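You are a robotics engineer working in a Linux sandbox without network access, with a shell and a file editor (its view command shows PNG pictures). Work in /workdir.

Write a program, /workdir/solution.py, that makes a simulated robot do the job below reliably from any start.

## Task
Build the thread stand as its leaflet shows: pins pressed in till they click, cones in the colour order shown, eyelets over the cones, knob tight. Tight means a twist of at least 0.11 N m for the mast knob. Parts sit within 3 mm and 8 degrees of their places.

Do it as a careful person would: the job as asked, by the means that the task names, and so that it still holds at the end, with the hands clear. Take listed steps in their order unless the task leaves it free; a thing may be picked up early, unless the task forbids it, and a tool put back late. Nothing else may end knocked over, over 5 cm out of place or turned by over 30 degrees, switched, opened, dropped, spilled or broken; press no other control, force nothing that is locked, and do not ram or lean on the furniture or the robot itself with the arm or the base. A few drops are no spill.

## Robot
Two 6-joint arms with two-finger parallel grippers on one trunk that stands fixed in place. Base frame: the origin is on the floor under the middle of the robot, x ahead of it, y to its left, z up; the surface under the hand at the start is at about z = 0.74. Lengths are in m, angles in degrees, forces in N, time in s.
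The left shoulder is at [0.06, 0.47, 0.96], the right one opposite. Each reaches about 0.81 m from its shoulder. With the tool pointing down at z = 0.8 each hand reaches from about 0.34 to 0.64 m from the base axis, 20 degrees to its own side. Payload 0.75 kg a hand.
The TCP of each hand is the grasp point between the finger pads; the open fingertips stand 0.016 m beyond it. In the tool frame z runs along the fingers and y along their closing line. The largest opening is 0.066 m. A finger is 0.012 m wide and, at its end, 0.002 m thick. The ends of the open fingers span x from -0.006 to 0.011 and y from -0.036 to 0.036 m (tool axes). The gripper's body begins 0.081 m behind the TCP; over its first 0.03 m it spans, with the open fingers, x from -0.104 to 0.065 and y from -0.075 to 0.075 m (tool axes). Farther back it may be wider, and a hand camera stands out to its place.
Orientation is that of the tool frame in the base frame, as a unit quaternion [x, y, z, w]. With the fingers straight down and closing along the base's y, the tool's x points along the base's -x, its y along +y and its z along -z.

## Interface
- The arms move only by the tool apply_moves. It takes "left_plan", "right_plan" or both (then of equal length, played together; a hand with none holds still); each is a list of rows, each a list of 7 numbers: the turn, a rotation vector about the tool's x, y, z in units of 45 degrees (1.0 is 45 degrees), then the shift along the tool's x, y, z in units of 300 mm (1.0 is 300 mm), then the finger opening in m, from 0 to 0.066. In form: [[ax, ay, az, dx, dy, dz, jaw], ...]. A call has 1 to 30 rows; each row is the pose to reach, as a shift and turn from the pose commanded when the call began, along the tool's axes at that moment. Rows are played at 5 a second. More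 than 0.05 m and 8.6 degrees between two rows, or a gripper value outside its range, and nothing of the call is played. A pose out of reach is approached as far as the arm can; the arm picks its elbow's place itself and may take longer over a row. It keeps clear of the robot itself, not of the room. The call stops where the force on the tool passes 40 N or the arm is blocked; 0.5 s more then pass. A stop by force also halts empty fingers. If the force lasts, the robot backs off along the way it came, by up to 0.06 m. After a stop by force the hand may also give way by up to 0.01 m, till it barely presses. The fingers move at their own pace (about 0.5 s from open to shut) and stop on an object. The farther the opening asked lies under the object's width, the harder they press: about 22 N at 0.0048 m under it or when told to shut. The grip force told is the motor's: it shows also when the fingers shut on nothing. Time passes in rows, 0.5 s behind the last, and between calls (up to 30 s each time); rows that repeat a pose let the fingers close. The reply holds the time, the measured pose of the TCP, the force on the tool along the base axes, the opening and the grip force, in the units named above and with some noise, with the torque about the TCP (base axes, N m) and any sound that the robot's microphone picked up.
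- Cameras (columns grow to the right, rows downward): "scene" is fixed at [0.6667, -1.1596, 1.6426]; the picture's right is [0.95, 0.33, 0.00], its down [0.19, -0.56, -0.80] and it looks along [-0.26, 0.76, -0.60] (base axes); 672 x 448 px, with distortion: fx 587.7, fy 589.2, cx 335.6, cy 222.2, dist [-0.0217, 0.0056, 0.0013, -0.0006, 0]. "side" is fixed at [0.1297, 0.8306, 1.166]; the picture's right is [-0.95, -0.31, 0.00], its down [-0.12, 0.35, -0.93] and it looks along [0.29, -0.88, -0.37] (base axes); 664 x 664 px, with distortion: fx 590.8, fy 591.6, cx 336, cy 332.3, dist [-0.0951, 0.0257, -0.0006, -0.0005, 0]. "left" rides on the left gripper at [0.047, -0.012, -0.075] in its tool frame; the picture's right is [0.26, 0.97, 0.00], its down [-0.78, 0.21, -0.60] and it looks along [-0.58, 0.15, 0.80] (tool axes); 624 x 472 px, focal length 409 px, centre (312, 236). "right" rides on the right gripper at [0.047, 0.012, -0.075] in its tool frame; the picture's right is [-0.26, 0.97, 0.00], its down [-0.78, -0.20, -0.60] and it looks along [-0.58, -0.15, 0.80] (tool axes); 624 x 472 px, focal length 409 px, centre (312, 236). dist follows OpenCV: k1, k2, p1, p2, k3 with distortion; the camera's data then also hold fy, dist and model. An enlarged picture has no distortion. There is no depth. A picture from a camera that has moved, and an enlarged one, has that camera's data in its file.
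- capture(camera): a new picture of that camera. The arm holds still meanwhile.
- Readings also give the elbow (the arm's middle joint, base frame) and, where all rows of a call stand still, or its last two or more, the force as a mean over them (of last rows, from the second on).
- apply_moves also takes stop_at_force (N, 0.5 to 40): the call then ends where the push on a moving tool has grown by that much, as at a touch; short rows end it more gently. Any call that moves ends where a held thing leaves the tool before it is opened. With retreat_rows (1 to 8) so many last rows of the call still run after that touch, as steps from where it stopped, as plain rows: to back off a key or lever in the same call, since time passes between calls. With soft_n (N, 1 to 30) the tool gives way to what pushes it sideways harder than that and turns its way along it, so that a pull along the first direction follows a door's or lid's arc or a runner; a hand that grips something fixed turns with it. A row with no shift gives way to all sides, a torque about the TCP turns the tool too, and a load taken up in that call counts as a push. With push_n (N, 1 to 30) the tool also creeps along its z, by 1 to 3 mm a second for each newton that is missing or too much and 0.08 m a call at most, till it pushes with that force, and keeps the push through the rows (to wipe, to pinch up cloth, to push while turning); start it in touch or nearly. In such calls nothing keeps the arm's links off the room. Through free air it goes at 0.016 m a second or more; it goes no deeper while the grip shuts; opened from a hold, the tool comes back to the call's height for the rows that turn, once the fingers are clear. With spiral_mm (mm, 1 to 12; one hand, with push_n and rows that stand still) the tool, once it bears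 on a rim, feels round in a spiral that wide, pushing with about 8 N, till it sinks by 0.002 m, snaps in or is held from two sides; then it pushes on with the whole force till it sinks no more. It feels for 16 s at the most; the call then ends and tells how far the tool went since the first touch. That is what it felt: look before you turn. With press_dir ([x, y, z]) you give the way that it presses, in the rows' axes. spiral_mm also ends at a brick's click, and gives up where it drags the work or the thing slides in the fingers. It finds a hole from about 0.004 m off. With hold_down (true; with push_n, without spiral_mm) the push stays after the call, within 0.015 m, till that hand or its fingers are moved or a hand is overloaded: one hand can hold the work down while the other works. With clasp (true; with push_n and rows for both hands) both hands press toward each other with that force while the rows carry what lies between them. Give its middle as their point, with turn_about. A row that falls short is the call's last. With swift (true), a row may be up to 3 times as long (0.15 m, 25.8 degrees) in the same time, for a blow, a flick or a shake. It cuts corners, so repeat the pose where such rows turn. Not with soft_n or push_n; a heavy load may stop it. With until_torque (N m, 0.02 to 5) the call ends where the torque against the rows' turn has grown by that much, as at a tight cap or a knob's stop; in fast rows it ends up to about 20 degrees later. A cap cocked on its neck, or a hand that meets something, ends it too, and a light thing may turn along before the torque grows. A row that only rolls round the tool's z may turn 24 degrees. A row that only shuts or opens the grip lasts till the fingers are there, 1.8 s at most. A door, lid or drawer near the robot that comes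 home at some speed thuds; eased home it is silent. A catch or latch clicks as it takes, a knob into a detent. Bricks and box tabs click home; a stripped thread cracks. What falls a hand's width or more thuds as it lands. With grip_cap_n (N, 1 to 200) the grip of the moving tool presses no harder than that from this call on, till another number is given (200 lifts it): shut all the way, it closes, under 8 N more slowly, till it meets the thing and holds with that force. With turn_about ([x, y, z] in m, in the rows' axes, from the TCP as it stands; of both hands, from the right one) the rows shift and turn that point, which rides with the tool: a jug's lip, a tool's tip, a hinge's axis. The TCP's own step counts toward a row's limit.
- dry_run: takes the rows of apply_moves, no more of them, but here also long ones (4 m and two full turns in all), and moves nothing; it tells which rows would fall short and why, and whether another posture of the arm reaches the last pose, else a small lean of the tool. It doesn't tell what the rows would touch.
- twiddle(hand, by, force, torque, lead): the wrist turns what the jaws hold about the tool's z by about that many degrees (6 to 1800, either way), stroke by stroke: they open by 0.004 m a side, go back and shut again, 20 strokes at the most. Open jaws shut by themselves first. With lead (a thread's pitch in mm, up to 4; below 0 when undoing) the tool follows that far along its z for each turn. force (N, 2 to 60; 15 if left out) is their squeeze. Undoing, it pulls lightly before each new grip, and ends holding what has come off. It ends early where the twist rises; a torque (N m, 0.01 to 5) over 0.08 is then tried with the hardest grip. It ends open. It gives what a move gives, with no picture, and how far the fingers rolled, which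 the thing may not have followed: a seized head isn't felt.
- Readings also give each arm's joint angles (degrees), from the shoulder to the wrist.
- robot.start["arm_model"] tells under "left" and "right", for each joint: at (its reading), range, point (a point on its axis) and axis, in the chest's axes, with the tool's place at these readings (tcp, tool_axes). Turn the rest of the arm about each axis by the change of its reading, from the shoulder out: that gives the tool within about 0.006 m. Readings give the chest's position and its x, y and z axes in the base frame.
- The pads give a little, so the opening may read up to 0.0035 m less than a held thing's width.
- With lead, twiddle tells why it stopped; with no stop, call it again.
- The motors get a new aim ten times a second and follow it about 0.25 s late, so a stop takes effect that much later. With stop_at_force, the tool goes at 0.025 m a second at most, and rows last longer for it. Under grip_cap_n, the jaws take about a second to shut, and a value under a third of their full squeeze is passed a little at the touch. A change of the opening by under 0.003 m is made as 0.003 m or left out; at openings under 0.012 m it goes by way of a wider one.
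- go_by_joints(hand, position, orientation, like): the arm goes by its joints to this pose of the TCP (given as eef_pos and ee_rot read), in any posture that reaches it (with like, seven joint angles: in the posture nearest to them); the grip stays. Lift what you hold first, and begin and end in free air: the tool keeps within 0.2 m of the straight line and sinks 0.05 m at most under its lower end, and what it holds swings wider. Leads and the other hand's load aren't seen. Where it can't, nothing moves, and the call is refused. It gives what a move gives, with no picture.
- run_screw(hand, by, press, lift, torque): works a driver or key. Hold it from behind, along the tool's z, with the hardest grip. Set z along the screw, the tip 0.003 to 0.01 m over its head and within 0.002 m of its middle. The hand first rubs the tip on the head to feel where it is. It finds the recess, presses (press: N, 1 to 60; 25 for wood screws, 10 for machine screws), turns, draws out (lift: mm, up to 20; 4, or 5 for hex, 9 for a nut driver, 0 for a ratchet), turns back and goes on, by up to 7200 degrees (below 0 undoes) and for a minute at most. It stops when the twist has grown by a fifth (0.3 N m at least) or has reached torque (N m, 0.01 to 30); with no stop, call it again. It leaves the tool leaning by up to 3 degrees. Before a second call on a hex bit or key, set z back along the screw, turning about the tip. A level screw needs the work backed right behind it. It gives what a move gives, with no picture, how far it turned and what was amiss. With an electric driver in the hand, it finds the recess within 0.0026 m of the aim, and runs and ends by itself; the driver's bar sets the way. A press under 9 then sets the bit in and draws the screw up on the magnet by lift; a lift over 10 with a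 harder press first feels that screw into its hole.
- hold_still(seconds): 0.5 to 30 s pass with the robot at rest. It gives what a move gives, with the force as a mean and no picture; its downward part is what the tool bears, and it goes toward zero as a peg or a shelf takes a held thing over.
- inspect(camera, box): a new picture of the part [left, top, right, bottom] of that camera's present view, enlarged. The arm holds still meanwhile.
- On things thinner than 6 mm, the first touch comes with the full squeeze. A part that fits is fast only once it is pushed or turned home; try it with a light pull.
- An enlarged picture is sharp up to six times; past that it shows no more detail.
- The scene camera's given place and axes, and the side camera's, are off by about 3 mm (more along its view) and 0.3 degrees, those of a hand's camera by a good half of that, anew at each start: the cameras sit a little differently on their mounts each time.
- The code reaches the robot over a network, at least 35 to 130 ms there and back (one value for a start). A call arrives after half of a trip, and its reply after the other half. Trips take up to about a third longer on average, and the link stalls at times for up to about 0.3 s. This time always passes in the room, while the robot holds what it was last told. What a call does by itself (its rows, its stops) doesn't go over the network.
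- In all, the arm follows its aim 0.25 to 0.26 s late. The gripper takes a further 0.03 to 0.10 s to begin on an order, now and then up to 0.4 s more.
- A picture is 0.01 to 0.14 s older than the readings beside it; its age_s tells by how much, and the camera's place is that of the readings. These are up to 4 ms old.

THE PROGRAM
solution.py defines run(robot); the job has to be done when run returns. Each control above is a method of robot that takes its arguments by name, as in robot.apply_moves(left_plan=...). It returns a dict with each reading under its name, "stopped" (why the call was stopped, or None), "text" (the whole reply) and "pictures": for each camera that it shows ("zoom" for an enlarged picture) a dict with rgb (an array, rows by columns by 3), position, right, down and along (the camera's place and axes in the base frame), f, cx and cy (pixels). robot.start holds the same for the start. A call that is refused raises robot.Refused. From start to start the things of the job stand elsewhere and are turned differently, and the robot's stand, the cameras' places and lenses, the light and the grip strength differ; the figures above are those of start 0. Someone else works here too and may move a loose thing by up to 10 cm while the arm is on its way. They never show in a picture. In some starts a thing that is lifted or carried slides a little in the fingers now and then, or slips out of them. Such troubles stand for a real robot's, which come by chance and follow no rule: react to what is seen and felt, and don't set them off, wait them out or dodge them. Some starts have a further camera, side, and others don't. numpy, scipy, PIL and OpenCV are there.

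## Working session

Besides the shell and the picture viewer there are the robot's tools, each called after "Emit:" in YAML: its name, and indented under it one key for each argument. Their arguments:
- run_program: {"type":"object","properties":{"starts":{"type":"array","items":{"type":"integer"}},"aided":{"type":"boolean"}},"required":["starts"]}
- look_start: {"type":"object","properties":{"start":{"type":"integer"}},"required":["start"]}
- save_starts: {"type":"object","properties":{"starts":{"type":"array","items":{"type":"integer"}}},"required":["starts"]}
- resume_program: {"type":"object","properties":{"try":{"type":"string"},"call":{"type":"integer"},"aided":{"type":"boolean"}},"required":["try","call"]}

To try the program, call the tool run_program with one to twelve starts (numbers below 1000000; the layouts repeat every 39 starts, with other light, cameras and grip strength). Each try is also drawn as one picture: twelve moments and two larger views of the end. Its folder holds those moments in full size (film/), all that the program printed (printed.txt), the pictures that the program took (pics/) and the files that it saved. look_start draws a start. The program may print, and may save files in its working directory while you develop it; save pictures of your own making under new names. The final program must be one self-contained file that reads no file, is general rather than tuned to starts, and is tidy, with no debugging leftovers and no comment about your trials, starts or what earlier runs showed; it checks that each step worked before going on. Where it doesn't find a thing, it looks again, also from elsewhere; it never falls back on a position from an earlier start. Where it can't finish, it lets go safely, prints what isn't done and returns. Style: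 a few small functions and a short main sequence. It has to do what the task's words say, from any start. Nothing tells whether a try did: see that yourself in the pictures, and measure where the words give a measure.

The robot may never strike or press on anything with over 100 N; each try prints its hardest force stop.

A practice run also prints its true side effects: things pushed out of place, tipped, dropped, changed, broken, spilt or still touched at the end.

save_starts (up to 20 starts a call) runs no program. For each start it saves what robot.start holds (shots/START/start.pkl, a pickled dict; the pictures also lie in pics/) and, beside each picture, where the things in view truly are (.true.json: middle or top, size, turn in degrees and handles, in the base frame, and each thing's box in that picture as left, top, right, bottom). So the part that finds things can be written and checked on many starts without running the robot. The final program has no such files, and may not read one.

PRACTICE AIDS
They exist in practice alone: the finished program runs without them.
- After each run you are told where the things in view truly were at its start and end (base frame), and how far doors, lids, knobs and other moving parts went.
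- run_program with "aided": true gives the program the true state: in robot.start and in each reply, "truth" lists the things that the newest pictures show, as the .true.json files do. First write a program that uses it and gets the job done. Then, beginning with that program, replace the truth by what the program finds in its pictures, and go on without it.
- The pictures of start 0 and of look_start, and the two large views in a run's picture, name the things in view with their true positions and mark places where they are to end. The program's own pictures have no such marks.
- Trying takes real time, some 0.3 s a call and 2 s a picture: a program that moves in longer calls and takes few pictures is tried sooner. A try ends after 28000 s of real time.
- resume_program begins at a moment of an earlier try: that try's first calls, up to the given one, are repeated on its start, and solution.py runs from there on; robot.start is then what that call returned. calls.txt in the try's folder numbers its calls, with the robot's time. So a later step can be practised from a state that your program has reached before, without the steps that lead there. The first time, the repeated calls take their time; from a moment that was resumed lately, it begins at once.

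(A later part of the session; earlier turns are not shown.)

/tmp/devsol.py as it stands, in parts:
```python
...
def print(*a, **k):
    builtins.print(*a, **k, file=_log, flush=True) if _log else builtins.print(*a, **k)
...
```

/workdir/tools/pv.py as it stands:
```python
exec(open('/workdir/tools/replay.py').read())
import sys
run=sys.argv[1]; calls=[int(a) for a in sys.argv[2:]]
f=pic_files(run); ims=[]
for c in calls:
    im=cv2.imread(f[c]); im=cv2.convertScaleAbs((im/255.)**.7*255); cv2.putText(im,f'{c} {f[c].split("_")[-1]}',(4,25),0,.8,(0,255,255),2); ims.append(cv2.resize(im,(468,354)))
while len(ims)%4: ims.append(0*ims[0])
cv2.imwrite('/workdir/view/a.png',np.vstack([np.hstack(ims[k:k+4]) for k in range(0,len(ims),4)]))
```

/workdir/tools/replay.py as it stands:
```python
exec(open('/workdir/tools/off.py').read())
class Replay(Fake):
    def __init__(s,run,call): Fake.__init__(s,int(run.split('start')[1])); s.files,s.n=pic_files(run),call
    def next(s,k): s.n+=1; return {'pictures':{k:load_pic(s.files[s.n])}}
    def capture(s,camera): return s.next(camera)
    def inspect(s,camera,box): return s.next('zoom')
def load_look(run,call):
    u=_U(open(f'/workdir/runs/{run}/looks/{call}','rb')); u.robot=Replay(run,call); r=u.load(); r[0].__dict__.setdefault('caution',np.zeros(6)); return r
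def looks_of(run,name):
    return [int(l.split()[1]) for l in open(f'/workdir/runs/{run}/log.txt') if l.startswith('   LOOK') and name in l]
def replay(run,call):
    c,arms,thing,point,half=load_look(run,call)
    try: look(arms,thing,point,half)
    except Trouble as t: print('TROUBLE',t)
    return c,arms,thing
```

View /workdir/view/b.png

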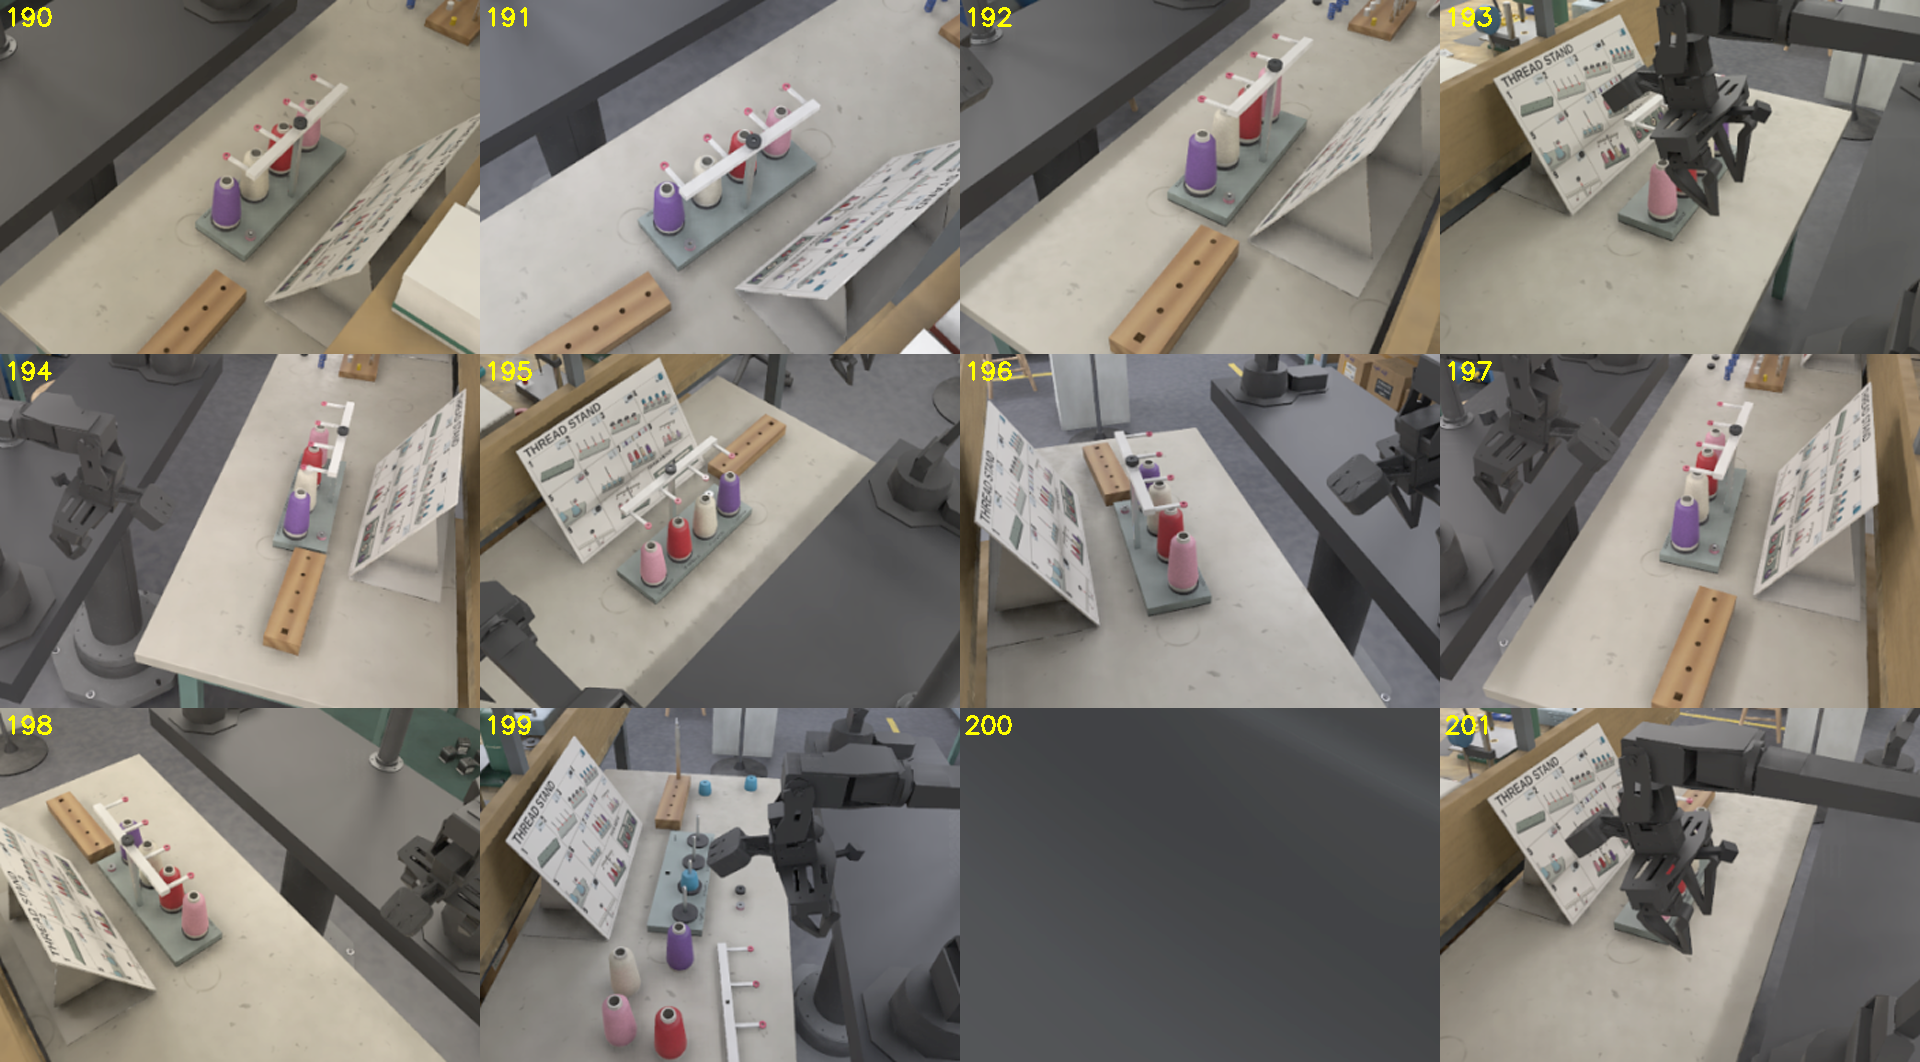

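View /workdir/runs/060_start199/film.png

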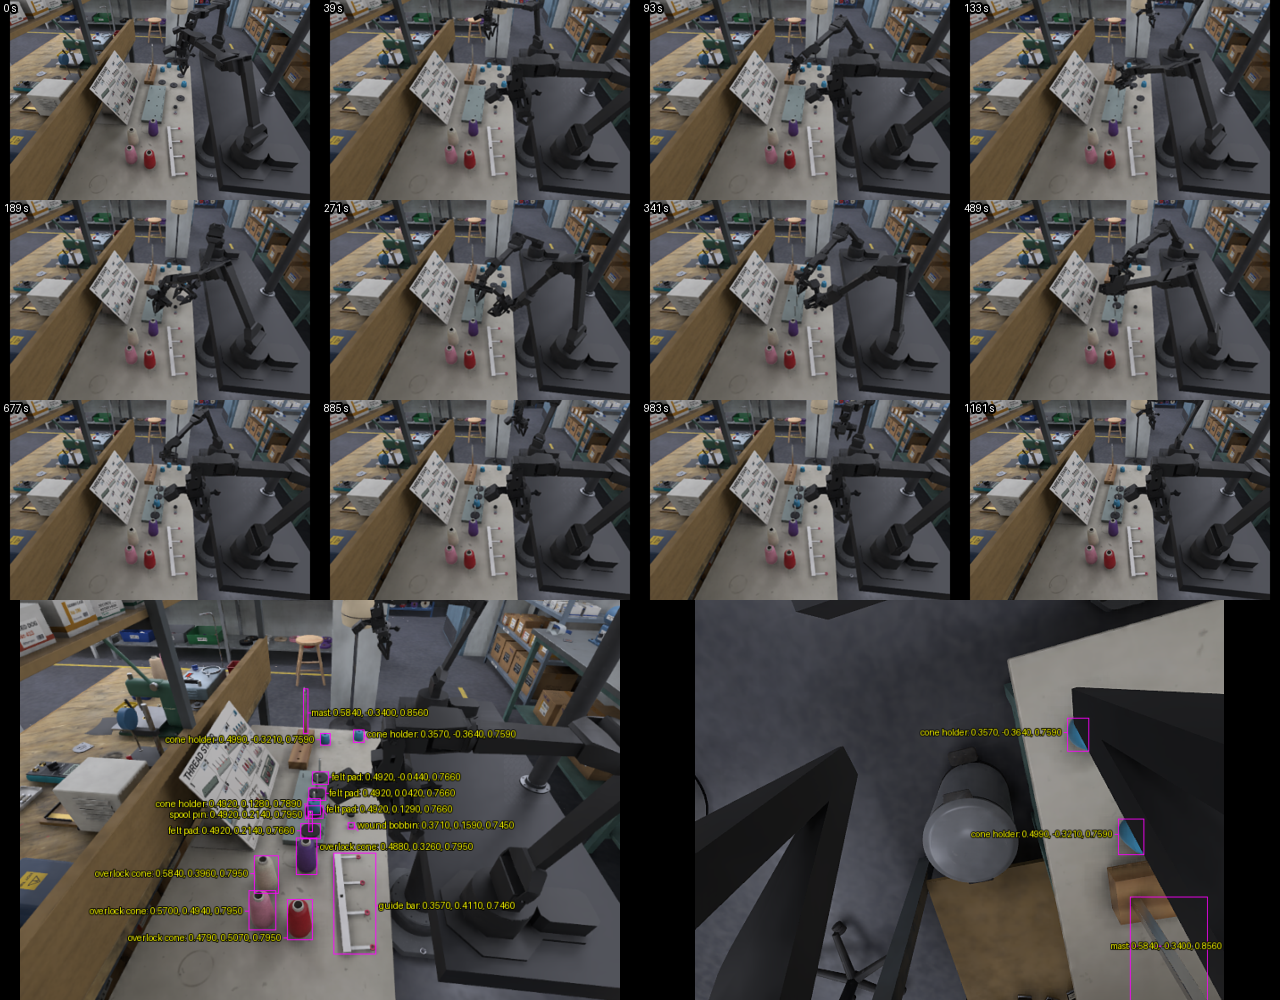

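```bash
cd /workdir && cmp solution.py final_B.py && echo same && python -c "import ast;ast.parse(open('solution.py').read());print('ok')" && wc -l solution.py && grep -nE "open\(|pickle|truth|\.load|imread|imwrite|\.save" solution.py | head; OMP_NUM_THREADS=1 timeout 120 python tools/pv.py 060_start196 751 752 757 758; ls -la view/a.png
```

```text
same
ok
1798 solution.py
-rw-r--r-- 1 agent agent 1033113 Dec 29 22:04 view/a.png
```

View /workdir/view/a.png

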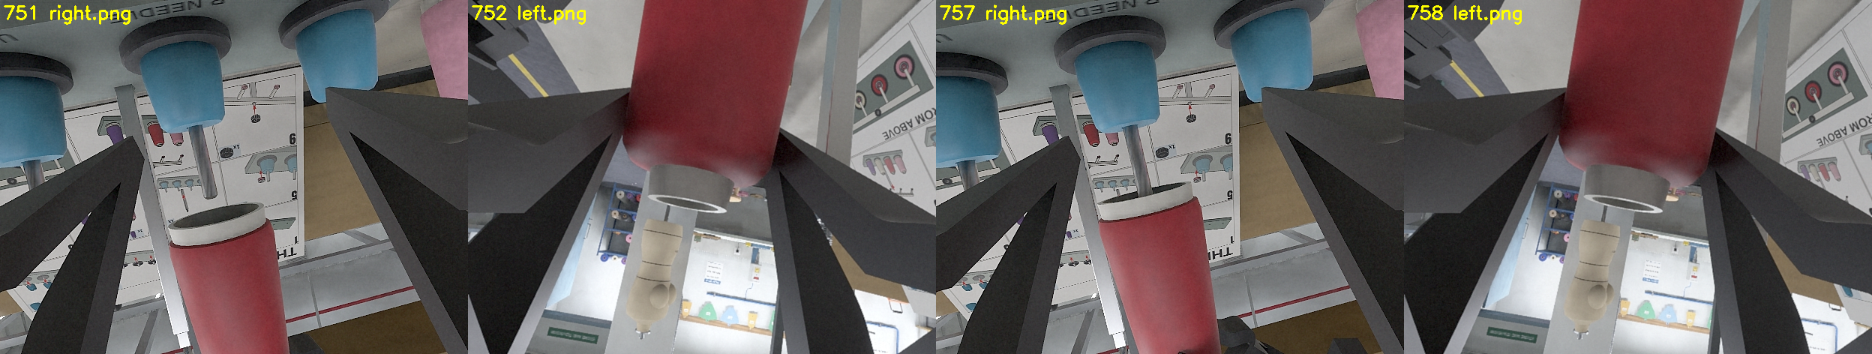

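```bash
cd /workdir && ls -d */060_start196* 060_start196* 2>/dev/null; d=$(ls -d */060_start196* 2>/dev/null | head -1); ls $d | head -20; cat $d/printed.txt | tail -30; cat tools/pv.py | head -40
```

```text
runs/060_start196
calls.txt
film
film.png
pics
printed.txt
solution.py
   50 s  Colour order: pink cone, red cone, cream cone, purple cone
  194 s  In place: pin.
  258 s  In place: pin.
  322 s  In place: pin.
  384 s  In place: pin.
  442 s  In place: felt pad.
  493 s  In place: felt pad.
  579 s  In place: felt pad.
  627 s  In place: felt pad.
  684 s  In place: cone holder.
  740 s  In place: cone holder.
  832 s  In place: cone holder.
  885 s  In place: cone holder.
  940 s  In place: bobbin.
 1228 s  In place: mast.
 1287 s  In place: red cone.
 1354 s  In place: cream cone.
 1405 s  In place: pink cone.
 1477 s  In place: purple cone.
 1556 s  In place: guide bar.
 1617 s  In place: knob.
 2222 s  The thread stand is built.
exec(open('/workdir/tools/replay.py').read())
import sys
run=sys.argv[1]; calls=[int(a) for a in sys.argv[2:]]
f=pic_files(run); ims=[]
for c in calls:
    im=cv2.imread(f[c]); im=cv2.convertScaleAbs((im/255.)**.7*255); cv2.putText(im,f'{c} {f[c].split("_")[-1]}',(4,25),0,.8,(0,255,255),2); ims.append(cv2.resize(im,(468,354)))
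while len(ims)%4: ims.append(0*ims[0])
cv2.imwrite('/workdir/view/a.png',np.vstack([np.hstack(ims[k:k+4]) for k in range(0,len(ims),4)]))
```

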